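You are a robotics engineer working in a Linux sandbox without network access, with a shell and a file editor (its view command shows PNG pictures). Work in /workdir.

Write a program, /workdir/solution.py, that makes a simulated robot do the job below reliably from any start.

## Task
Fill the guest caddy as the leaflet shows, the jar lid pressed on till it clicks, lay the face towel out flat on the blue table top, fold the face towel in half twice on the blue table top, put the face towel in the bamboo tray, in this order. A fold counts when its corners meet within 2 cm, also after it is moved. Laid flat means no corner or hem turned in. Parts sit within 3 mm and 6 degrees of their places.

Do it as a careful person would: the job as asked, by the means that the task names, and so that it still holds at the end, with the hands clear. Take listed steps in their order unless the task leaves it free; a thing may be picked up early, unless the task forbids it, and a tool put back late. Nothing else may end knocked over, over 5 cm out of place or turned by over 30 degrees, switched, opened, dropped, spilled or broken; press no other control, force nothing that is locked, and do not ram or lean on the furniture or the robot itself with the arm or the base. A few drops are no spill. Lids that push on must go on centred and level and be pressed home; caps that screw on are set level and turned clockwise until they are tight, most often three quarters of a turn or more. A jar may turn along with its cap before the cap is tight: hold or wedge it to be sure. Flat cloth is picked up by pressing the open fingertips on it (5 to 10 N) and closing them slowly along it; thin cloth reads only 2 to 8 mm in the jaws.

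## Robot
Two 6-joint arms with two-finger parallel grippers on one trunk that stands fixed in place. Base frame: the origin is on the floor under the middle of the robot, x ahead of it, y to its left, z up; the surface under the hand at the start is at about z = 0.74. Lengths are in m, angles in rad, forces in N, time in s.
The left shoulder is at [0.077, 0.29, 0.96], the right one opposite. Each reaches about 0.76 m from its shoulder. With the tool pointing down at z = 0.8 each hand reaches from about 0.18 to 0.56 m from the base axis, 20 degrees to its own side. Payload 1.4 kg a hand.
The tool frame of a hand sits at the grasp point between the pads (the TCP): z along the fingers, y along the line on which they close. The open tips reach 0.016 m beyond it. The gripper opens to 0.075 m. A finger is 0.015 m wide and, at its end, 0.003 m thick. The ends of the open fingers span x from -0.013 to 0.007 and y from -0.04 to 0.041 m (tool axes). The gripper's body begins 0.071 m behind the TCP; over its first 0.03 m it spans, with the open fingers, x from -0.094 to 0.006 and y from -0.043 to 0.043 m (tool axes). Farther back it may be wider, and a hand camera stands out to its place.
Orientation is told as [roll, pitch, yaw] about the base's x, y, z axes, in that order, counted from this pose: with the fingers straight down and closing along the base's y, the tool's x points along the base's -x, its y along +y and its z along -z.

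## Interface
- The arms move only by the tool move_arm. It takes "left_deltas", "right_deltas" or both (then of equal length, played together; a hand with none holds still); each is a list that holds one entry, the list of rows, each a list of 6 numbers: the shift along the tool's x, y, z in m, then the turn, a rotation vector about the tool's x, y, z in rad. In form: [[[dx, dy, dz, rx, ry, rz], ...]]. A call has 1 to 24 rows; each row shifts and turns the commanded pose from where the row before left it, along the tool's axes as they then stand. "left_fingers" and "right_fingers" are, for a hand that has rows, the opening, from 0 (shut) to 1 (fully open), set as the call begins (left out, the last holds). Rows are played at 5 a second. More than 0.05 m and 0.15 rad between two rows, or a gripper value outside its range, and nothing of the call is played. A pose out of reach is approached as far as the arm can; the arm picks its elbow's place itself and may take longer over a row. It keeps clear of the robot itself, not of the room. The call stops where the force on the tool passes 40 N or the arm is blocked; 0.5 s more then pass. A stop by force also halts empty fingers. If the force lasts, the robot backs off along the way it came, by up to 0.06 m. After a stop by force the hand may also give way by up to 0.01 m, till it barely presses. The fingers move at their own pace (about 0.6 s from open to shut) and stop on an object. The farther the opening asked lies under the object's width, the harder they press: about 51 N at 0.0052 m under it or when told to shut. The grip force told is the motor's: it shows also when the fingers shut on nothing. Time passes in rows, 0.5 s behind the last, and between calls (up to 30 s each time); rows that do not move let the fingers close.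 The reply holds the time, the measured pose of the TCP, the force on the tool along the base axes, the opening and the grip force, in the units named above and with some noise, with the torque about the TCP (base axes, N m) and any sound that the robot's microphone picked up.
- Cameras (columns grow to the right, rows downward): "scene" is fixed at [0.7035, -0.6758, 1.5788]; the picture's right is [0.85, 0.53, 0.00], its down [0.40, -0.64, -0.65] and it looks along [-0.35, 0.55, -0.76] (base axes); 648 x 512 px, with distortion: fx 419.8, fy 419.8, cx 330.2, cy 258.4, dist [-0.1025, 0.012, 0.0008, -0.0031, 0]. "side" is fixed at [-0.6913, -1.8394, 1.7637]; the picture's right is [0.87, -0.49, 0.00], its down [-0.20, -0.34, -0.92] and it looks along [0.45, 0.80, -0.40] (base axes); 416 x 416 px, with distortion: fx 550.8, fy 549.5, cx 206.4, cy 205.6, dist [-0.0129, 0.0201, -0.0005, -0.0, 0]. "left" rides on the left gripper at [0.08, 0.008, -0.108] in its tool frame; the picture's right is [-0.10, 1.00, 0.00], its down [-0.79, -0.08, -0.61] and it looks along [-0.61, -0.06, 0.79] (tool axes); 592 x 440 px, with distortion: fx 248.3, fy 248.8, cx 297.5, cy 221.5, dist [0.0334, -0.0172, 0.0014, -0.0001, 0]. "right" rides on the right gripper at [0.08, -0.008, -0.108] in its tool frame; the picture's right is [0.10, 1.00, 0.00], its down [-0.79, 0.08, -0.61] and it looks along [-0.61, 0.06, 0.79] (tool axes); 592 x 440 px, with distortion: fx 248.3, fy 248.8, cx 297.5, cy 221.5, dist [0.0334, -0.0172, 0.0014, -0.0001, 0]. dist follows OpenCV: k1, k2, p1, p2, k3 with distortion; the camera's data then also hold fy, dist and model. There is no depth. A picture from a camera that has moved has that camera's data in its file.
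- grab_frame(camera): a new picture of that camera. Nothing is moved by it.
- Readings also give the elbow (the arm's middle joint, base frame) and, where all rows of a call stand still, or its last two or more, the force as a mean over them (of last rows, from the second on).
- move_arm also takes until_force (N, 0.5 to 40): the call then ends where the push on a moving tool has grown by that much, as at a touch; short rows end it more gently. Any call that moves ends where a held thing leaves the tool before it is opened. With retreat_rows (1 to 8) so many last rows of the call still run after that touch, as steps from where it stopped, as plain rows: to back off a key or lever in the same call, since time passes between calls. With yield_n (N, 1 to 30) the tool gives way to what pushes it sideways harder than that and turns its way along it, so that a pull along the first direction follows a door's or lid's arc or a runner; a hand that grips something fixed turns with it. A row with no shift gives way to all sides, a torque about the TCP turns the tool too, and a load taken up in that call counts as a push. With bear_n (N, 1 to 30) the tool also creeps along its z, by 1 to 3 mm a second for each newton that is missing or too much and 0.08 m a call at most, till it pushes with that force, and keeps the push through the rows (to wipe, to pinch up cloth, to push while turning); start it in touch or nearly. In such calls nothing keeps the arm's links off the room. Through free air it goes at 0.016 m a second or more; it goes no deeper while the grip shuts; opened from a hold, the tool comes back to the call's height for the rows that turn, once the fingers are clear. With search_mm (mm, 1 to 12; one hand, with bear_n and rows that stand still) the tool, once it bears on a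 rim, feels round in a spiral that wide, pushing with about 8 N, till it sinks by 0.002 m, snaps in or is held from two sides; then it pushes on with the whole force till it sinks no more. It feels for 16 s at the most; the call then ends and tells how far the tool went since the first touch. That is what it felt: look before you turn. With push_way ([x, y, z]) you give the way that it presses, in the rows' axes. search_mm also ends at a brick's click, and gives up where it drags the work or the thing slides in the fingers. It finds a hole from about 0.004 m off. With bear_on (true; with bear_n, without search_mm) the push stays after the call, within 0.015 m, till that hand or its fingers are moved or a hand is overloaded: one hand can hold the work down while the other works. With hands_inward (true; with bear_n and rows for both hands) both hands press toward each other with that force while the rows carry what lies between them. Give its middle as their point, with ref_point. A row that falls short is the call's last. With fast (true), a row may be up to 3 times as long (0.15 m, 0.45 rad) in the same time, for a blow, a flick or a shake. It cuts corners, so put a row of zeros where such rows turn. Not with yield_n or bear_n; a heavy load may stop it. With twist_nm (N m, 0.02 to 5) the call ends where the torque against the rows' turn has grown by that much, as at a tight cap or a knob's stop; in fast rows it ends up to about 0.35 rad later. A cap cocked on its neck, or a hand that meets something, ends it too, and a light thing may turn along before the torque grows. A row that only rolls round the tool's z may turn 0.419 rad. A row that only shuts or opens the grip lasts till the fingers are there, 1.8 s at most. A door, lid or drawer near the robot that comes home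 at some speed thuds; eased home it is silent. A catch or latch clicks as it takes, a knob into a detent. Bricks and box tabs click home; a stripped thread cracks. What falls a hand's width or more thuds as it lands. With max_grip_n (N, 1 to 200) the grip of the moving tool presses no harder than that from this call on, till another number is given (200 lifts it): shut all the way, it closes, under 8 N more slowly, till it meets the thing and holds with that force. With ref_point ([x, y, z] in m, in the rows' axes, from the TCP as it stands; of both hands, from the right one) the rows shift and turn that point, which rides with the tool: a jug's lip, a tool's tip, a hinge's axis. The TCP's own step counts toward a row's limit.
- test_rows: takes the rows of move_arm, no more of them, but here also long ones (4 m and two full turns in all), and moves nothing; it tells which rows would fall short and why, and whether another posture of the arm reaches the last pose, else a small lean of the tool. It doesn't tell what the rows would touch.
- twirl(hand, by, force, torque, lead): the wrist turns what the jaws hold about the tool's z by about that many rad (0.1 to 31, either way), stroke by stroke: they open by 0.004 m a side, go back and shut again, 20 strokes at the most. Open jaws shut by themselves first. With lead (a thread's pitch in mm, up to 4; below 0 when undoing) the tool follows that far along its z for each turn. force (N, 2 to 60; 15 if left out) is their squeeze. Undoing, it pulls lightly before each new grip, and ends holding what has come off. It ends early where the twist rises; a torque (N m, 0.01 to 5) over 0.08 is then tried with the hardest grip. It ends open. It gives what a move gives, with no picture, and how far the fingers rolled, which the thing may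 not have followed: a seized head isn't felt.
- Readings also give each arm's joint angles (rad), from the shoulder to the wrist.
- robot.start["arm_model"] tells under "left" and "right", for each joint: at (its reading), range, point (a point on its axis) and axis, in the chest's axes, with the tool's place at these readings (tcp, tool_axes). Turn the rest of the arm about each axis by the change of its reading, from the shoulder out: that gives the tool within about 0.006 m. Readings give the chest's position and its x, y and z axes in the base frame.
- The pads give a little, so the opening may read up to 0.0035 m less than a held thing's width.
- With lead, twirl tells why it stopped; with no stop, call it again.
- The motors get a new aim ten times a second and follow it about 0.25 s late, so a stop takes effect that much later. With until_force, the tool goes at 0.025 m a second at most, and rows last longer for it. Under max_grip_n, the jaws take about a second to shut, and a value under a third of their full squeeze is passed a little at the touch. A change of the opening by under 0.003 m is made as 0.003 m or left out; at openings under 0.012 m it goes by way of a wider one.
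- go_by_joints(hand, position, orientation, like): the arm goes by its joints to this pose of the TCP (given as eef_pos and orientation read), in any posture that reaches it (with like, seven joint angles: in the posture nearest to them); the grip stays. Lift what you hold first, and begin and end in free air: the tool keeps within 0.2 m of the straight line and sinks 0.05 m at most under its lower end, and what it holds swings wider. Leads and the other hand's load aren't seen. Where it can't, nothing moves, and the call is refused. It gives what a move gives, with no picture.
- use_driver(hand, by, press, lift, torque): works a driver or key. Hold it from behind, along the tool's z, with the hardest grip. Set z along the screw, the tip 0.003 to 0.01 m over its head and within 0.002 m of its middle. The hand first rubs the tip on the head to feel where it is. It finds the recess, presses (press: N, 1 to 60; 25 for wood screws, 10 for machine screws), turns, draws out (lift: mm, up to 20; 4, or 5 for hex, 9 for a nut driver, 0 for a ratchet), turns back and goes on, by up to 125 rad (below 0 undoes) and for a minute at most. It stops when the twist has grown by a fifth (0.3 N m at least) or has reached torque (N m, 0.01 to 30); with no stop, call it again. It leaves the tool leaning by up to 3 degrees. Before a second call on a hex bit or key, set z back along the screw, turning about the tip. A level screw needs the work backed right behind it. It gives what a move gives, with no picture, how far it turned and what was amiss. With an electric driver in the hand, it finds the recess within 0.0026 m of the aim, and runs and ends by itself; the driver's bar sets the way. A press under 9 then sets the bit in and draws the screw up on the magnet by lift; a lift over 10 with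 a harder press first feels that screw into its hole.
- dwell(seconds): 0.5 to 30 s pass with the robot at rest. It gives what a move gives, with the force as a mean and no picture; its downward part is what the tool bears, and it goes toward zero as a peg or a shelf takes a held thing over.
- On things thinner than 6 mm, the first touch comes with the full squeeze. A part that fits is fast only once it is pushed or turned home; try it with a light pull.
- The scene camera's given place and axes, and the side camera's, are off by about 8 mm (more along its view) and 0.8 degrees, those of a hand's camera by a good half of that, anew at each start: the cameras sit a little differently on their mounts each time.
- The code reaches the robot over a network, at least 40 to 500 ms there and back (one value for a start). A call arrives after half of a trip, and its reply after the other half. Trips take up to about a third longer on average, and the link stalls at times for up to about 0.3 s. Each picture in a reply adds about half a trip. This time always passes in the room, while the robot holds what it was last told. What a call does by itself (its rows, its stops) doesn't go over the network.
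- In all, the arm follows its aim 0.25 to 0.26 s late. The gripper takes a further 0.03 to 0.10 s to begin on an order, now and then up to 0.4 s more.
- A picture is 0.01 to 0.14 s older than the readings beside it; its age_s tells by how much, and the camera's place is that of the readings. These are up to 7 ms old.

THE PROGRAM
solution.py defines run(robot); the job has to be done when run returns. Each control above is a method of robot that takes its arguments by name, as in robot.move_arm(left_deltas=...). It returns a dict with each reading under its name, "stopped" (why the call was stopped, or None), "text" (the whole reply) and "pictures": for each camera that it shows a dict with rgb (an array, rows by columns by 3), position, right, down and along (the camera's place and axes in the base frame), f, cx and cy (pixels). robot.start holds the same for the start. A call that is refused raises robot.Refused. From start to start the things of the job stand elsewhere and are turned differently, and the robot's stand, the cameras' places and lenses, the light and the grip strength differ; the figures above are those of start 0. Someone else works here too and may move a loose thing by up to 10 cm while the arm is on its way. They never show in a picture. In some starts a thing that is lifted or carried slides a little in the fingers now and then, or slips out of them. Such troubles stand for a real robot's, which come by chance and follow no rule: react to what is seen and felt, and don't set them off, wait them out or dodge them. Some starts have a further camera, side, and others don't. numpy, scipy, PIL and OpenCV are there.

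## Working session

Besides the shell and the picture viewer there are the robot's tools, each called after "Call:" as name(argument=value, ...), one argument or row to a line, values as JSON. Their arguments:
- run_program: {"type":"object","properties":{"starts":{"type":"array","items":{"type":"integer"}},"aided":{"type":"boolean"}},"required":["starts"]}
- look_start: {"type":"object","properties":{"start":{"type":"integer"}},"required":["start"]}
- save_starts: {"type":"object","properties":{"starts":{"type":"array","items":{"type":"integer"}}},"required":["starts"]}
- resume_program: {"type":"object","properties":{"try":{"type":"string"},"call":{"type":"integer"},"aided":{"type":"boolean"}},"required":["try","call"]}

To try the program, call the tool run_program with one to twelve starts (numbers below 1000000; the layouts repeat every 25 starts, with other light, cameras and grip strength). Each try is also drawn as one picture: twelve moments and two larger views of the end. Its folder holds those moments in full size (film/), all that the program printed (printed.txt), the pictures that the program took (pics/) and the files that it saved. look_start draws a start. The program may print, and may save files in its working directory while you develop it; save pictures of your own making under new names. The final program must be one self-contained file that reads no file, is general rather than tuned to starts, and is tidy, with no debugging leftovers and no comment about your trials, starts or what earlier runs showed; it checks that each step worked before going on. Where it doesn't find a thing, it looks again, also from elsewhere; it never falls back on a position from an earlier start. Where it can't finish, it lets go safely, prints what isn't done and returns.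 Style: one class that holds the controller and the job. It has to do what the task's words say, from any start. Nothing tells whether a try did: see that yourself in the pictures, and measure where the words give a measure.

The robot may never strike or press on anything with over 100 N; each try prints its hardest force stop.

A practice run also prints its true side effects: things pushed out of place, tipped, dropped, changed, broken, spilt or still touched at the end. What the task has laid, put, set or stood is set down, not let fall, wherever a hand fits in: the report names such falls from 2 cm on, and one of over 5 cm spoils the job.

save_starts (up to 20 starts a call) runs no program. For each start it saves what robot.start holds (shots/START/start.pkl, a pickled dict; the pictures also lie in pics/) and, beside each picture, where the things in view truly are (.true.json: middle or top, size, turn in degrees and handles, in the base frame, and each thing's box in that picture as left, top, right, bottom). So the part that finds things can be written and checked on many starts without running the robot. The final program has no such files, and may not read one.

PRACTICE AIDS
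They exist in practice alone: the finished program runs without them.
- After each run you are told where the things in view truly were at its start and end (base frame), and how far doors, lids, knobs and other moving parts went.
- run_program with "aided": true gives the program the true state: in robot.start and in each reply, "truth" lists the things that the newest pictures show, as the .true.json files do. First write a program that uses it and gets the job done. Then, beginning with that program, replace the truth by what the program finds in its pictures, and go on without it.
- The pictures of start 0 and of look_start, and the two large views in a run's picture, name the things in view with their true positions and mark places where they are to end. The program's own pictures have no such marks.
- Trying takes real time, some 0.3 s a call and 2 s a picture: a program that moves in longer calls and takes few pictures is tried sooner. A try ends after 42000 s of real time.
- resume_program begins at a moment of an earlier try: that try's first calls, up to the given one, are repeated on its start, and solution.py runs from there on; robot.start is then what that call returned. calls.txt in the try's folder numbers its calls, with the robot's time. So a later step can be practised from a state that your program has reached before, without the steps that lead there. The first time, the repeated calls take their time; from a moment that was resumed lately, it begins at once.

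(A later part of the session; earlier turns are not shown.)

View /workdir/view/g7.png

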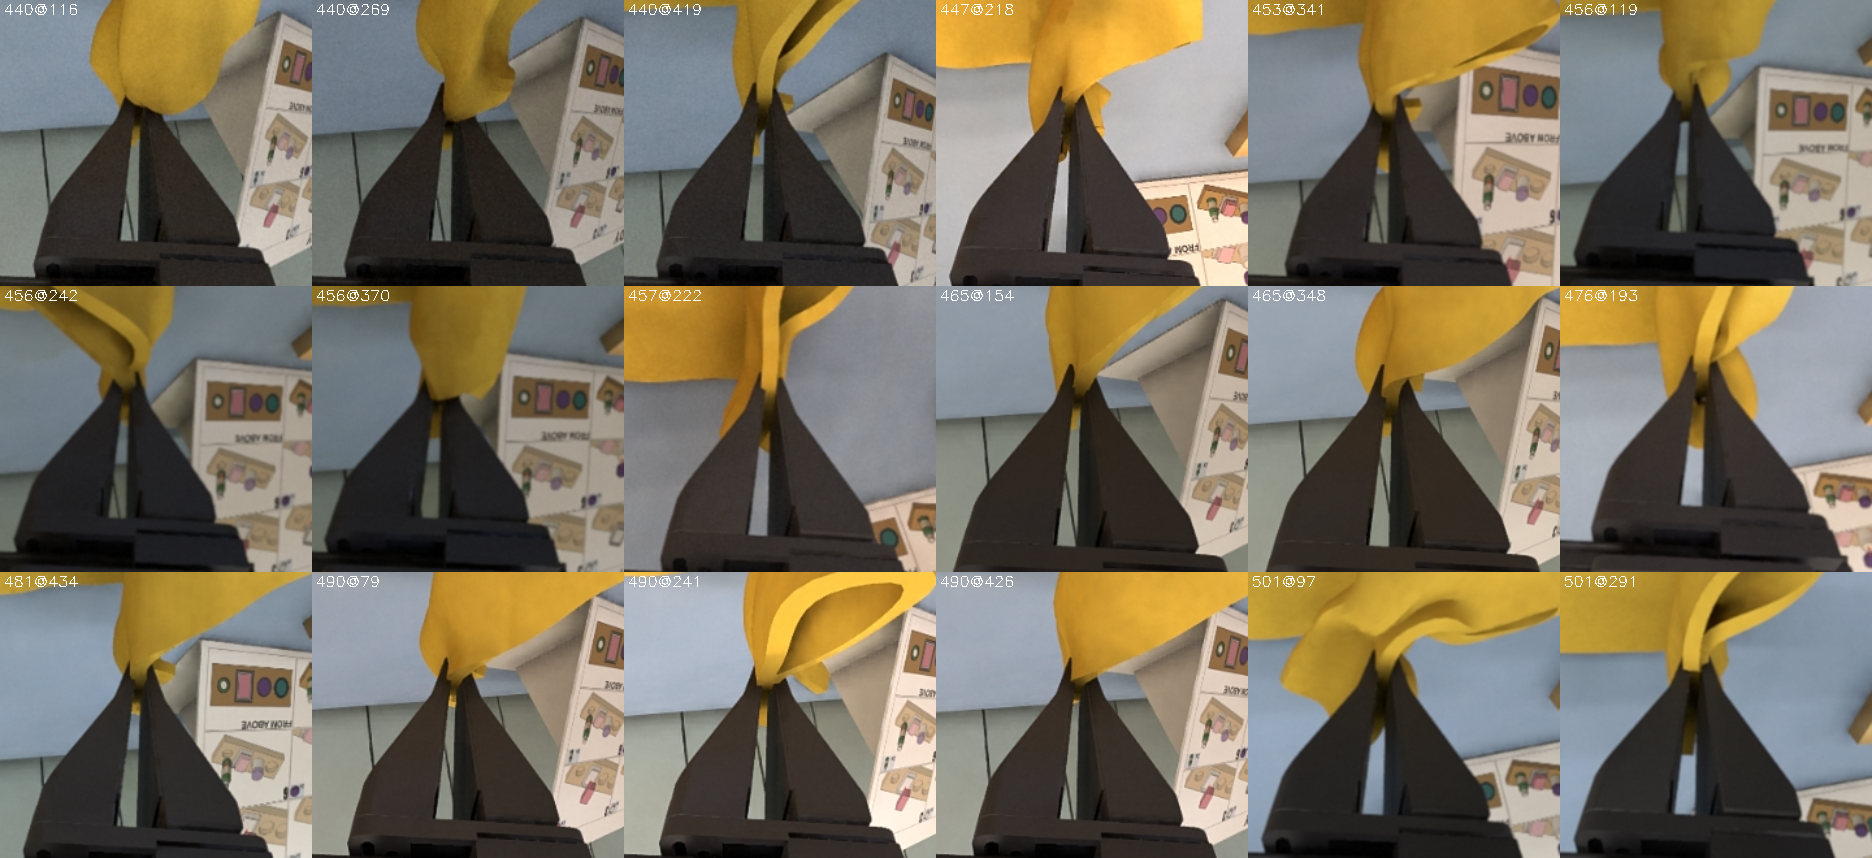

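```bash
cd /workdir; for d in runs/05[0-4]_start*; do grep -E "VARIANT|f2.end|f2.s1" $d/log.txt | grep -B2 f2.end | grep -vE "^--" | sed "s/^/${d:5:3} ${d:14} /" ; done | python -c "
import sys,re,ast,numpy as np
v='';j=''
for l in sys.stdin:
    if 'VARIANT' in l: v=l[l.index('VARIANT')+8:].strip().replace(' ','')[:110]
    m=re.search(r'(f2.\S+) (\[\[.*?\]\]) open .*wide (\d+) \[(.*?)\]',l)
    if m and m[1]=='f2.s1': j=m[4].split()[-1]
    if m and m[1]=='f2.end':
        c=np.array(ast.literal_eval(m[2])); c=c[np.argsort(c[:,2])]
        print(l[:7],'w',m[3],'j',j,'o',(c[1:,1]-c[0,1]).tolist(),'f',(c[1:,0]-c[0,0]).tolist(),'z',(c[:,2]-740).tolist(),v); v=''
" | head -70 | cut -c1-200; sed -n '/def fold_again/,/def put_in_tray/p' dev/src_054/70_towel.py | head -30;  sed -n '/def scoop/,/def let_slip/p' dev/src_054/70_towel.py
```

```text
052 100 w 17 j 3.4 o [0, -2, 13] f [2, 2, -5] z [3, 9, 14, 20] fold_once{'opening':0.033,'aside':0.0}
052 101 w 20 j 4.9 o [-4, -13, 6] f [-13, -12, -19] z [3, 3, 16, 22] fold_once{'opening':0.039,'aside':0.015}
052 122 w 26 j 4.1 o [8, -5, 16] f [6, -13, 2] z [3, 7, 16, 16] fold_once{'opening':0.039,'aside':0.03}
053 126 w 301 j 4.1 o [-284, -301, -15] f [-3, 16, 35] z [3, 3, 5, 8] 
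053 126 w 176 j 3.4 o [-18, -22, 143] f [18, 20, 82] z [3, 5, 14, 24] 
053 126 w 300 j 3.4 o [-291, -9, -300] f [10, 8, -3] z [3, 3, 4, 9] 
053 126 w 305 j 3.4 o [-296, -9, -305] f [11, 5, -2] z [3, 3, 7, 9] 
053 126 w 24 j 3.6 o [-9, 15, -2] f [-12, -11, -17] z [3, 9, 17, 17] 
053 129 w 300 j 3.6 o [277, 12, 287] f [-81, 0, -89] z [3, 5, 8, 9] 
053 129 w 299 j 3.6 o [278, 13, 284] f [-84, 1, -95] z [3, 6, 8, 11] 
053 129 w 298 j 3.6 o [275, 13, 284] f [-83, 0, -91] z [3, 6, 8, 9] 
053 129 w 203 j 3.5 o [-197, -193, -188] f [51, 53, 51] z [3, 5, 10, 15] 
053 130 w 295 j 3.5 o [282, 5, 292] f [-45, 5, -45] z [3, 4, 6, 10] 
053 130 w 224 j 3.4 o [-224, -219, -222] f [3, 7, 5] z [3, 3, 6, 13] 
053 130 w 304 j 3.4 o [258, 276, -23] f [7, -9, 44] z [3, 6, 7, 12] 
053 130 w 65 j 3.7 o [-30, 8, 1] f [43, 65, 58] z [2, 6, 12, 17] 
053 131 w 301 j 3.7 o [-276, 6, -278] f [87, 41, 115] z [3, 3, 3, 4] 
053 131 w 303 j 3.7 o [-277, 5, -278] f [92, 45, 120] z [3, 3, 3, 4] 
053 131 w 302 j 3.7 o [-277, 6, -278] f [90, 48, 118] z [3, 3, 3, 4] 
053 131 w 303 j 3.7 o [-277, -281, 4] f [85, 113, 40] z [3, 3, 3, 3] 
053 131 w 298 j 3.7 o [-272, -275, 8] f [88, 116, 38] z [3, 3, 3, 3] 
053 131 w 298 j 3.7 o [-271, -274, 9] f [88, 117, 41] z [3, 3, 3, 3] 
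053 132 w 291 j 3.7 o [-286, -275, 5] f [-21, -19, -27] z [3, 3, 9, 9] 
053 132 w 36 j 3.9 o [11, -6, 14] f [2, -23, 7] z [3, 9, 15, 18] 
053 133 w 195 j 3.4 o [-192, -186, -193] f [-30, -23, -27] z [3, 3, 4, 14] 
053 133 w 298 j 3.4 o [289, 4, 298] f [-12, 3, -12] z [3, 3, 9, 9] 
053 133 w 295 j 3.4 o [294, 295, 3] f [-18, -17, 3] z [3, 3, 8, 9] 
053 133 w 225 j 3.6 o [219, 3, -5] f [21, 3, -4] z [3, 3, 8, 15] 
053 140 w 132 j 3.2 o [-31, 7, 98] f [-24, -9, -51] z [3, 6, 10, 12] 
053 140 w 25 j 3.6 o [3, 3, 24] f [3, 8, 5] z [3, 8, 14, 20] 
053 142 w 36 j 3.9 o [-12, -11, 5] f [5, 18, -14] z [3, 14, 22, 49] 
053 142 w 59 j 3.6 o [2, 2, 59] f [5, 7, 2] z [3, 8, 13, 20] 
053 143 w 21 j 5.2 o [4, 2, 20] f [9, 6, 6] z [3, 8, 14, 23] 
053 145 w 82 j 3.4 o [0, 4, 82] f [-1, 1, -3] z [3, 9, 14, 28] 
053 145 w 302 j 3.4 o [287, 278, -12] f [-46, -43, -7] z [3, 3, 10, 12] 
053 145 w 298 j 3.4 o [284, 266, -11] f [-48, -45, -6] z [3, 3, 9, 12] 
053 145 w 303 j 3.4 o [289, 279, -11] f [-49, -42, -6] z [3, 3, 8, 11] 
053 145 w 17 j 4.2 o [8, -4, 13] f [13, 12, 10] z [3, 4, 15, 25] 
    def fold_again(self, half, square, opening=0.036, roll=0.33, depth=0.03, far=0.06, inside=0.007,
                   height=0.095, put_roll=0.85, low=0.02):
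        """The right hand turns the left half of the doubled towel over onto the right half."""
        hand, left = "right", unit(half[[0, 3]].sum(0) - half[1:3].sum(0))
        ahead = -turned_left(left)
        spot = self.edge_spot(half[3], -left, -ahead, far, -roll, opening)
        beside = (self.scoop(spot, -left, 2, opening, depth) @ ahead + 0.001) * ahead
        goal, start = Record(xy=half[2], inward=unit(left - ahead)), self.tip(hand)

        def arc(shares):
            end = at(goal.xy + beside + inside * left, TABLE + low)
            return [start + share * (end - start) + height * np.sin(np.pi * share) * UP
                    for share in shares]

        def leaning(roll):
            return {hand: np.array([*spot.attitude[:2], roll])}

        put_roll = next((roll for roll in np.arange(put_roll, 0.35, -0.1) if self.room(
            hand, tip_at(arc([1.0])[0], tool_axes(*leaning(roll)[hand])), 0.024, 0.0,
            self.solids()) > 0.003), 0.35)
        self.carry({hand: arc(np.linspace(0.05, 0.5, 10))}, leaning(0.25), 0.015)
        goal.xy = square_corner(self.look(hand), goal, CLOTH + 0.003)
        self.carry({hand: arc(np.linspace(0.55, 1.0, 10))}, leaning(put_roll), 0.012)
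        self.let_slip({hand: -0.028 * left}, 0.024)
        return goal.xy + TOWEL / 2 * np.array([left - ahead, -ahead, 0 * ahead, left])

    def put_in_tray(self, quarter, square, far=0.055, put_roll=0.5, opening=0.052, roll=0.45, depth=0.026):
    def scoop(self, spot, inward, layers, opening, depth):
        """The right hand takes all layers at an edge: the hand leans, and its lower finger slides
        along the table and so deep under the edge as the fingers shut.  Gives the way from the
        spot's corner to the fingers."""
        hand, thickness = "right", LAYER * layers
        self.sight({hand: spot}, partial(square_corner, z=TABLE + thickness / 2 + 0.002), OPENING)
        p, axes = pose_of(spot)
        upper = np.sign(spot.attitude[2]) * axes[:, 1]
        self.press_on({hand: (p + at(-0.007 * inward, 0.0) + opening / 2 * upper, axes)},
                      opening, 7.0, thickness + 0.004)
        shut = p + at(depth * inward, 0.8 * thickness - 0.002) + 0.002 * upper
        q = reach(self.true_arm(hand), shut, axes)[0]
        way = q + self.give(hand, q, -7.0 * UP) - self.aims[hand]
        stop = self.play({hand: self.aims[hand] + np.outer(np.linspace(0.2, 1.0, 5), way)},
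                         {hand: 0.0}, max_grip_n=50.0)
        if stop or not self.holds_cloth(hand, layers):
            self.let_slip({hand: -depth * inward}, 0.8 * opening)
            raise Trouble(stop or "missed a layer of the towel")
        return self.tip(hand)[:2] - spot.corners[0].xy

    def edge_spot(self, corner, inward, along, far, roll, opening):
        """Where the right hand begins to scoop an edge, so far along it from a corner."""
        spot = self.spot("right", [Record(xy=corner, inward=unit(inward + along))],
                         at(corner + far * along, TABLE), heading(np.sign(roll) * inward) - np.pi / 2,
                         roll, opening, but=["tray"])
        if spot is None:
            raise Trouble("no way to take the towel's edge")
        self.park("left")
        return spot

    def let_slip(self, outwards, opening=0.03):
```

```bash
cd /workdir; grep -n -B8 -A6 "blocked" runs/075_start440/log.txt | grep -vE "near |settle" | cut -c1-230 | head -24; python - <<'E'
import pickle, numpy as np
d=pickle.load(open('runs/075_start440/log.pkl','rb'))
for i in range(60,69):
    n,kw,r=d['calls'][i]
    if n=='grab_frame': continue
    print(i+1,len(kw.get('left_deltas',kw.get('right_deltas'))[0]),r['time_s'],[ (np.round(np.array(r[h+'_eef_pos'])*1000).astype(int).tolist(), np.round(r[h+'_orientation'],1).tolist(),np.round(r[h+'_wrist_force']).tolist()) for h in ('left','right')], r['stopped'])
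print([(t['name'],t.get('centre')) for t in d['start']['truth'] if 'centre' in t])
E
grep -n -B5 -A2 "out of reach" runs/075_start457/log.txt | grep -vE "near |settle" | cut -c1-230 | head -12
```

```text
19-[51 101] see_towel neat [] seen 1.00 area 0.0797 [[280, 105], [289, -170], [567, -151], [561, 142]] sides [276, 279, 293, 284] missing [0, 5, 9, 9] misfit 9 rag [19, 12, 10] hems [0.1, 0.1, 0.1]
20-[51 101] LAY {'left': ([544, 123], [-1.47, 0.0, 0.0], [-1.59, 0.0]), 'right': ([546, -136], [1.63, 0.6, 0.0], [1.59, 0.0])}
23-[63 122] grip [(0.0, 38.2), (0.0, 38.5)]
24-[64 124] STOP stopped in row 3 (left hand): the held thing left the tool; the commanded pose is now the measured one
25-[65 125] grip [(0.0422, 0.1), (0.0422, 0.0)]
26:[66 127] STOP stopped in row 5 (right hand): the arm was blocked; the commanded pose is now the measured one
27:[67 129] STOP stopped in row 2 (right hand): the arm was blocked (hand on something outside); the commanded pose is now the measured one
28:[67 129] TROUBLE in travel stopped in row 2 (right hand): the arm was blocked (hand on something outside); the commanded pose is now the measured one
29:[67 129] TROUBLE lay stopped in row 2 (right hand): the arm was blocked (hand on something outside); the commanded pose is now the measured one
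31-[68 129] STEP down 
32-[69 130] grip [(0.0422, 0.1), (0.0422, 0.1)]
35-[84 159] see_towel neat [0] seen 1.00 area 0.0805 [[284, 116], [292, -174], [572, -147], [565, 138]] sides [290, 281, 285, 282] missing [2, 3, 8, 5] misfit 6 rag [9, 10, 10] hems [0.0, 0.1, 0.2]
61 3 118.0 [([544, 121, 789], [0.1, -0.0, -1.5], [-1.0, 0.0, 0.0]), ([558, -157, 774], [0.1, -0.6, 1.6], [1.0, 0.0, -0.0])] None
62 8 120.2 [([543, 120, 758], [0.1, -0.0, -1.5], [-3.0, 1.0, 8.0]), ([572, -157, 761], [0.1, -0.6, 1.6], [3.0, 0.0, 4.0])] None
63 3 122.5 [([541, 121, 759], [0.1, -0.0, -1.5], [5.0, -2.0, 9.0]), ([570, -156, 757], [0.1, -0.6, 1.6], [6.0, 0.0, 7.0])] None
64 3 124.0 [([544, 122, 777], [0.1, -0.0, -1.5], [4.0, -1.0, 1.0]), ([554, -157, 750], [0.2, -0.6, 1.6], [6.0, 1.0, -2.0])] stopped in row 3 (left hand): the held thing left the tool; the commanded pose is now the measured one
65 2 125.3 [([539, 123, 772], [0.1, -0.0, -1.5], [-1.0, 0.0, -1.0]), ([562, -155, 762], [0.1, -0.6, 1.6], [6.0, 1.0, -2.0])] None
66 5 127.4 [([519, 131, 837], [0.1, -0.0, -1.5], [-3.0, 1.0, -1.0]), ([531, -166, 865], [0.0, -0.6, 1.7], [-11.0, -2.0, -1.0])] stopped in row 5 (right hand): the arm was blocked; the commanded pose is now the measured one
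67 2 129.0 [([539, 123, 808], [0.1, -0.0, -1.5], [-1.0, 1.0, -0.0]), ([522, -162, 802], [0.2, -0.6, 1.5], [-7.0, -0.0, -1.0])] stopped in row 2 (right hand): the arm was blocked (hand on something outside); the commanded pose is now the measured one
69 2 130.1 [([539, 123, 808], [0.1, -0.0, -1.5], [-2.0, 1.0, -0.0]), ([529, -161, 803], [0.2, -0.6, 1.5], [-8.0, 0.0, -0.0])] None
[('tooth mug', [0.229, 0.432, 0.782]), ('balm jar', [0.325, 0.409, 0.767]), ('soap dish', [0.297, 0.264, 0.753]), ('lotion bottle', [0.22, 0.306, 0.784]), ('guest soap', [0.224, 0.524, 0.751]), ('jar lid', [0.39, 0.57, 0.747]), ('face towel', [0.419, 0.001, 0.76]), ('guest caddy', [0.43, 0.34, 0.751]), ('bamboo tray', [0.355, -0.32, 0.751]), ('leaflet', [0.688, 0.348, 0.873])]
158-[311 552] see_towel neat [] seen 1.00 area 0.0273 [[321, -156], [255, -366], [428, -326], [451, -165]] sides [221, 178, 162, 130] missing [3, 31, 3, 4] misfit 20 rag  hems [1.5, 2.4, 3.6]
159-[311 552] LAY {'left': ([437, -180], [-0.19, 0.7, 0.0], [0.01, 0.0]), 'right': ([297, -349], [0.27, 0.0, 0.0], [1.59, 0.0])}
160:[338 585] TEXT left hand out of reach, approached as far as the arm can: row 1 (row 1: the arm would meet the other arm; short by 0.003 m and 0.0 rad)
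161:[342 591] TEXT left hand out of reach, approached as far as the arm can: row 2 (row 2: the arm would meet the other arm; short by 0.014 m and 0.017 rad)
163:[344 597] TEXT left hand out of reach, approached as far as the arm can: row 23 (row 23: the arm can't take that pose from this posture; short by 0.008 m and 0.017 rad)
164:[344 597] TROUBLE lay left hand out of reach, approached as far as the arm can
166-[345 597] STEP down 
168:[350 609] TEXT left hand out of reach, approached as far as the arm can: row 11 (row 11: joint 4 at its end (1 is at the shoulder); short by 0.023 m and 0.035 rad)
170-[362 633] see_towel neat [] seen 1.00 area 0.0240 [[214, -84], [306, -355], [433, -262], [305, -134]] sides [286, 157, 181, 104] missing [41, 16, 23, 3] misfit 17 rag  hems [1.2, 2.8, 3.6]
```

```bash
cd /workdir; ls; ls src dev | head -150; wc -l src/*.py
```

```text
__pycache__
dev
pics
runs
shots
solution.py
src
start0
view
dev:
base.py
build.sh
cam.py
colstat.py
cs
do1.txt
do2.txt
do3.txt
do4.txt
do5.txt
do6.txt
do7.txt
do8.txt
drops.py
e1.py
e2.py
e3.py
e3x.py
ed.py
errm.py
f1p.py
f2.py
firsts.py
folds.py
g2.py
g3.py
g4.py
g5.py
g6.py
g7.py
harness.py
hp.py
last.sh
lays.py
ld.py
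lg.sh
lib.py
lk.py
looks_052.pkl
looks_053.pkl
looks_054.pkl
looks_055.pkl
mk_held.py
mk_looks.py
mk_tab.py
montage.py
pics.py
qc.py
qc_052.pkl
qc_053.pkl
qc_055.pkl
rf.sh
rh.sh
rr.sh
rs.py
rs2.py
see.sh
seq.sh
sights.py
sim.py
smoke.py
snaps.sh
spy.py
src_050
src_054
src_055
src_056
src_057
src_066
src_071
src_073
src_old_api
stack.py
t_a.py
t_arms.py
t_ch.py
t_cl.py
t_cl2.py
t_cor.py
t_dry.py
t_err.py
t_ev.py
t_f1.py
t_f1s.py
t_f2.py
t_f3.py
t_fall.py
t_filt.py
t_fing.py
t_flat.py
t_flat2.py
t_flip.py
t_fric.py
t_full.py
t_h3.py
t_half.py
t_half2.py
t_half3.py
t_hang.py
t_heap.py
t_held.py
t_held2.py
t_held3.py
t_held4.py
t_hv.py
t_js.py
t_kp.py
t_lab.py
t_lag.py
t_lag2.py
t_lag3.py
t_lay.py
t_lay2.py
t_lays.py
t_leaf.py
t_looks.py
t_low.py
t_miss.py
t_near.py
t_ov.py
t_own.py
t_pe.py
t_pin.py
t_pj.py
t_plan.py
t_plan2.py
t_plan3.py
t_press.py
t_put.py
t_qc.py
t_raw.py
t_res.py
t_ridge.py
t_right.py
t_room.py
t_sc.py
t_scoop.py
t_seat.py
t_self.py
t_self2.py
t_self3.py
t_sh2.py
t_sh3.py
t_shape.py
t_side.py
t_slip.py
t_stack.py
t_steps.py
t_tm.py
    29 src/00_head.py
   139 src/10_geom.py
   117 src/20_shapes.py
   318 src/30_vision.py
   259 src/35_cloth.py
   123 src/37_body.py
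   219 src/50_core.py
   130 src/55_move.py
   138 src/57_plan.py
   133 src/60_find.py
   329 src/65_parts.py
   538 src/70_towel.py
    30 src/90_job.py
  2502 total
```

```bash
cd /workdir; cat src/35_cloth.py
```

```text
# ---------------------------------------------------------------------------- cloth

TOWEL = 0.295           # length of a hem
CLOTH = TABLE + 0.004   # level of a single layer
LAYER = 0.006           # how much each layer adds where the cloth lies loosely
PINCH = 0.042           # opening of the fingers as they come down on cloth
INSET = 0.017           # how far inside a corner they come down
DEEP = 0.075            # the same where both are to stand on the top layer, and take that alone
BITE = 0.017            # how much cloth the inner finger draws in as they shut across an edge
DRAG = 0.06             # how far the towel is dragged as it is laid, which unrolls its far hem
SLANT = 0.28
PUT_ROLL = 0.5
SHORT = 0.019           # how far short of the lower edge the fingers end the second fold
ALONG = 0.06            # how far from its hems the folded towel is held
LOOKS = 80              # how often the towel is looked at before the job is given up
SQUARE = np.array([[-0.5, 0.5], [-0.5, -0.5], [0.5, -0.5], [0.5, 0.5]])   # from the near left corner
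EDGE = 0.016            # least fall in brightness at a layer's edge
SQUEEZED = {1: 0.0018, 2: 0.0031, 4: 0.007}   # least opening of jaws that hold so many layers
# The stages in which a hand scoops up an edge of so many layers: its opening and roll, and how far
# inside the edge and how high over the table the middle of its fingers' ends is.
SCOOPS = {2: ((0.048, 0.25, 0.015, 0.006), (0.0, 0.25, 0.045, 0.0076)),
          4: ((0.07, 0.19, 0.026, 0.0066), (0.045, 0.31, 0.039, 0.007), (0.028, 0.52, 0.049, 0.007),
              (0.0, 0.52, 0.057, 0.01))}
# Turns of a hand from the way that leads into a corner, each with its cost.  The fingers shut
# square to a hem, since on the slant the weave gives; best across the hem that is lifted.
TWISTS = {-0.8: 0.0, 2.35: 0.1, 0.8: 1.2, -2.35: 1.3}
# How far inside the middle of a side a hand may take it, and how far turned; the best first.
SIDE_HOLDS = sorted(product((0.025, 0.035, 0.045), np.linspace(-0.6, 0.6, 9)),
                    key=lambda hold: hold[0] + 0.05 * abs(hold[1]))
# How the towel lies when flat, folded once, folded twice and stored: its sides, by how much they may
# be too short and too long, how far its outline may stray from them, how far its layers may end
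# apart at the corners where they are free, and the level of its edges.
Lie = namedtuple("Lie", "sides short long stray free gap level")
FLAT = Lie((TOWEL, TOWEL), 0.015, 0.03, 0.0095, {}, None, CLOTH)
HALF = Lie((TOWEL, 0.147), 0.013, 0.012, 0.014, {2: 0.016, 3: 0.016}, None, CLOTH + 0.003)
QUARTER = Lie((0.15, 0.15), 0.02, 0.025, 0.016, {2: 0.019}, 0.018, CLOTH + 0.008)
STORED = Lie((0.15, 0.15), 0.025, 0.022, 0.018, {1: 0.019}, 0.018, CLOTH + 0.012)
PLAN = np.moveaxis(np.mgrid[0.08:0.9:0.001, -0.7:0.5:0.001], 0, -1)


def plan_map(views, images, z):
    """The views' images laid on the level z and blended, and where any view shows that level."""
    coarse = np.dstack([PLAN[2::5, 2::5], np.full_like(PLAN[2::5, 2::5, 0], z)])
    total, weight = np.zeros((2,) + PLAN.shape[:2], np.float32)
    for view, image in zip(views, images):
        pixels, far = (cv2.resize(values.astype(np.float32), PLAN.shape[1::-1])
                       for values in (project(view, coarse), norm(coarse - view.place)))
        shown = 1 - cv2.dilate(view.own, np.ones((7, 7), np.uint8)).astype(np.float32)
        shown[:2] = shown[-2:] = shown[:, :2] = shown[:, -2:] = 0.0
        trust = sample(shown, pixels) / far ** 8
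        total += trust * sample(image.astype(np.float32), pixels)
        weight += trust
    return total / np.maximum(weight, 1e-6), weight > 0


def straight_edge(before, after):
    """The ends of the longest straight line at which one map gives way to the other along x."""
    change = cv2.blur(np.roll(before, 5, 0) * np.roll(after, -5, 0), (3, 5))[:, ::4]
    points = PLAN[:, ::4][(change > 0.4) & (change == maximum_filter1d(change, 15, 0))]
    best = points[:0]
    for yaw in np.arange(-0.6, 0.6, 0.01):
        across = points @ yawed(yaw)[:2, 0]
        counts, limits = np.histogram(across, np.arange(-0.3, 1.2, 0.004))
        mine = points[np.abs(across - limits[np.argmax(counts[1:] + counts[:-1]) + 1]) < 0.005]
        best = max(best, mine, key=len)
    if len(best) < 25:
        return None
    middle, way = line_through(best[np.argsort(best[:, 1])])
    return middle + np.percentile((best - middle) @ way, [2, 98])[:, None] * way


def cloth_outline(views, z=CLOTH):
    """The towel's outline on the table, anticlockwise and a point a millimetre, or None.

    It holds what all views agree on, which leaves out cloth that only stands in the line of
    sight.  seen tells for each point whether the views show what lies beyond it.
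    """
    share, known = np.ones(PLAN.shape[:2], np.float32), np.zeros(PLAN.shape[:2], bool)
    for view in views:
        near = cv2.dilate(colour_mask(view, ["towel"]), np.ones((5, 5), np.uint8)) > 0.5
        yellow, shown = plan_map([view], [np.clip(-view.blue - view.red, 0, 1) * near], z)
        share, known = np.where(shown, np.minimum(share, yellow), share), known | shown
    mask = cv2.GaussianBlur(share * known, (0, 0), 1.0) > 0.5
    mask = cv2.morphologyEx(mask.astype(np.uint8), cv2.MORPH_OPEN, np.ones((3, 3), np.uint8))
    contours = cv2.findContours(mask, cv2.RETR_EXTERNAL, cv2.CHAIN_APPROX_NONE)[0]
    contour = max(contours, key=cv2.contourArea, default=None)
    if contour is None or cv2.contourArea(contour) < 1500:
        return None
    points = PLAN[0, 0] + 0.001 * gaussian_filter1d(contour[:, 0, ::-1].astype(float), 1.5, axis=0,
                                                    mode="wrap")
    area = cv2.contourArea(points.astype(np.float32), oriented=True)
    points = resampled(points if area > 0 else points[::-1], 0.001)[0]
    known = cv2.erode(known.astype(np.uint8), np.ones((9, 9), np.uint8))
    i, j = np.round((points - PLAN[0, 0]) / 0.001).astype(int).T
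    return Record(points=points, seen=known[i, j] > 0, area=abs(area), middle=points.mean(0))


def line_through(points):
    """A point on the line that fits the points best, and its way from the first to the last."""
    middle = points.mean(0)
    way = np.linalg.svd(points - middle, full_matrices=False)[2][0]
    return middle, way * np.sign(way @ (points[-1] - points[0]))


def crossing(line, other):
    (p, way), (q, other_way) = line, other
    normal = turned_left(other_way)
    return p + way * ((q - p) @ normal) / (way @ normal)


def bends(cloth, arm=18):
    """How far the outline turns to the left at each point, judged over arm millimetres."""
    ahead = np.roll(cloth.points, -arm, 0) - cloth.points
    behind = cloth.points - np.roll(cloth.points, arm, 0)
    return np.arctan2((turned_left(behind) * ahead).sum(1), (behind * ahead).sum(1))


def cloth_corners(cloth):
    """The outline's sharp corners in their order, each with the way that leads into the cloth
    and a doubt that it is a true corner which lies flat and alone."""
    turn, wide, corners = bends(cloth), bends(cloth, 45), []
    for i in np.flatnonzero((turn > 0.7) & (turn == maximum_filter1d(turn, 31, mode="wrap"))):
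        around = np.arange(i - 30, i + 31) % len(turn)
        if cloth.seen[around[18:-18]].all():
            points = cloth.points[around]
            inward = unit(unit(points[0] - points[30]) + unit(points[-1] - points[30]))
            doubt = 2 * max(0.0, 1.2 - turn[i], turn[i] - 2.0) + 2 * max(0.0, 1.3 - wide[i])
            corners.append(Record(index=i, xy=points[30], inward=inward, doubt=doubt, turn=turn[i]))
    return corners


def hems(cloth):
    """Pairs of corners that may be the ends of a hem, in the outline's order, each with a doubt."""
    corners, turn, found = cloth_corners(cloth), bends(cloth), []
    for a, b in permutations(corners, 2):
        between = np.arange(a.index, a.index + (b.index - a.index) % len(turn)) % len(turn)
        extra = 0.001 * len(between) - TOWEL
        if abs(extra) < 0.07:
            doubt = (0.8 * (a.doubt + b.doubt) + max(40 * extra, -20 * extra - 0.2, 0.0)
                     + 1.5 * max(0.0, turn[between[20:-20]].max() - 0.3))
            found.append(Record(ends=(a, b), middle=(a.xy + b.xy) / 2, doubt=doubt))
    return found


def near_corner(view, corner):
    """A sharp corner of a single layer, as a near view shows it."""
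    cloth = cloth_outline([view])
    if cloth is not None:
        misfit, xy = min(((norm(c.xy - corner.xy) + 0.015 * (c.doubt + norm(c.inward - corner.inward)),
                           tuple(c.xy)) for c in cloth_corners(cloth)), default=(np.inf, None))
        if misfit < 0.055:
            return np.array(xy)
        if norm(cloth.points - corner.xy).min() < 0.012:
            return corner.xy
    raise Trouble("the towel is not where it was seen")


def square_corner(view, corner, z=CLOTH):
    """Where the outermost edges of all layers would meet at a corner, as a near view shows it."""
    cloth, xy = cloth_outline([view], z), corner.xy
    sides = unit(corner.inward + np.outer([1.0, -1.0], turned_left(corner.inward)))
    for window in (0.08, 0.06, 0.05):
        local = np.empty((0, 2)) if cloth is None else (cloth.points[cloth.seen] - xy) @ sides.T
        local = local[(np.abs(local) < window).all(1)]
        if len(local) < 50:
            raise Trouble("the towel is not where it was seen")
        xy = xy + np.percentile(local, 8, axis=0) @ sides
    return xy


def top_corner(view, corner, z):
    """The corner of the top layer, near that of all layers.  Its edges are the innermost lines at
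    which the cloth gets suddenly darker."""
    shade = np.log(view.rgb[..., :2] + 4).mean(-1) + np.minimum(-view.blue - view.red, 0.5)
    sides = unit(corner.inward + np.outer([1.0, -1.0], turned_left(corner.inward)))
    along, slants = np.arange(0.008, 0.032, 0.001), np.linspace(-0.45, 0.45, 11)
    local = np.array([0.012, 0.012])
    for i in (1, 0, 1):
        across, steps = np.arange(-0.015, (0.028, 0.05)[i], 0.0005), []
        for slant in slants:
            grid = (corner.xy + (across[:, None] + slant * (along - 0.02))[..., None] * sides[i]
                    + (local[1 - i] + along)[:, None] * sides[1 - i])
            strip = sample(shade, project(view, np.insert(grid, 2, z, -1)))
            steps.append(np.percentile(gaussian_filter1d(strip, 2.0, 0, 1), 30, 1))
        step = np.max(steps, 0)
        sharp = step - np.minimum(np.roll(step, 8), np.roll(step, -8)).clip(0.0) > EDGE
        k = max(np.flatnonzero(sharp & (step == maximum_filter1d(step, 9))), default=30)
        local[i] = across[k] - 0.014 * slants[np.argmax(steps, 0)[k]] * (across[k] > 0.008)
    return corner.xy + local @ sides


def quadrangle(cloth):
    """The four straight sides that fit the outline: their corners in order, and for each corner
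    how far the cloth stays away from it; misfit is how far the outline strays from the sides."""
    points = cloth.points
    corners = cv2.boxPoints(cv2.minAreaRect((points * 1000).astype(np.float32))) / 1000.0
    corners = corners[np.argsort([heading(corner - cloth.middle) for corner in corners])]
    for _ in range(3):
        ways = np.roll(corners, -1, 0) - corners
        along = ((points[:, None] - corners) * ways).sum(-1) / norm(ways) ** 2
        off = np.abs(((points[:, None] - corners) * turned_left(unit(ways))).sum(-1))
        sides = []
        for i in range(4):
            mine = (off.argmin(1) == i) & (np.abs(along[:, i] - 0.5) < 0.42) & cloth.seen
            if mine.sum() < 30:
                return None
            sides.append(line_through(points[mine]))
        corners = np.array([crossing(sides[i - 1], sides[i]) for i in range(4)])
    corners = np.roll(corners, -np.argmin(corners @ [1.0, -1.0]), 0)
    return Record(corners=corners, sides=norm(np.roll(corners, -1, 0) - corners),
                  missing=norm(points[:, None] - corners).min(0),
                  misfit=off.min(1)[cloth.seen].max())


def corners_of(points):
    """The corners of a rectangle, each with the way that halves its angle."""
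    inward = unit(unit(np.roll(points, 1, 0) - points) + unit(np.roll(points, -1, 0) - points))
    return [Record(xy=xy, inward=way, turn=np.pi / 2) for xy, way in zip(points, inward)]


def leftwards(corners):
    """The way from the right side of a towel to its left."""
    return unit(corners[0] - corners[1] + corners[3] - corners[2])


def raggedness(cloth, corners, i):
    """How far the layers seem to end apart at a corner, by what is missing of that corner and by
    the steps in its outline."""
    sides = unit(corners[[i - 1, (i + 1) % 4]] - corners[i])
    local = (cloth.points - corners[i]) @ np.linalg.inv(sides)
    local = local[(np.abs(local) < 0.045).all(1)]
    hull = cv2.convexHull(local.astype(np.float32))
    step = max(cv2.pointPolygonTest(hull, point, True) for point in local.tolist())
    return (local - local.min(0)).sum(1).min() + 2 * step


def neat_corners(cloth, lie, slack=0.0):
    """The corners, from near left by way of near right, of a towel that lies neatly so; else None."""
    shape = quadrangle(cloth)
    if (shape is None or cloth.seen.mean() < 0.9 or shape.misfit > lie.stray + slack
            or shape.missing.max() > 1.2 * lie.stray + slack):
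        return None
    extra = shape.sides - np.tile(lie.sides, 2)
    if (extra.min() < -lie.short - slack or extra.max() > lie.long + slack
            or any(raggedness(cloth, shape.corners, i) > most + slack for i, most in lie.free.items())):
        return None
    return shape.corners


def swung(first, last, shares):
    """The two ends of a hem on their way from one place to another, at shares of that way."""
    (a, b), (c, d), shares = np.array(first)[:, :2], np.array(last)[:, :2], np.array(shares)
    angles = heading(b - a) + shares * wrap(heading(d - c) - heading(b - a))
    lengths = norm(b - a) + shares * (norm(d - c) - norm(b - a))
    half = (lengths / 2 * np.array([np.cos(angles), np.sin(angles)])).T
    middles = (a + b + np.outer(shares, c + d - a - b)) / 2
    return middles - half, middles + half
```

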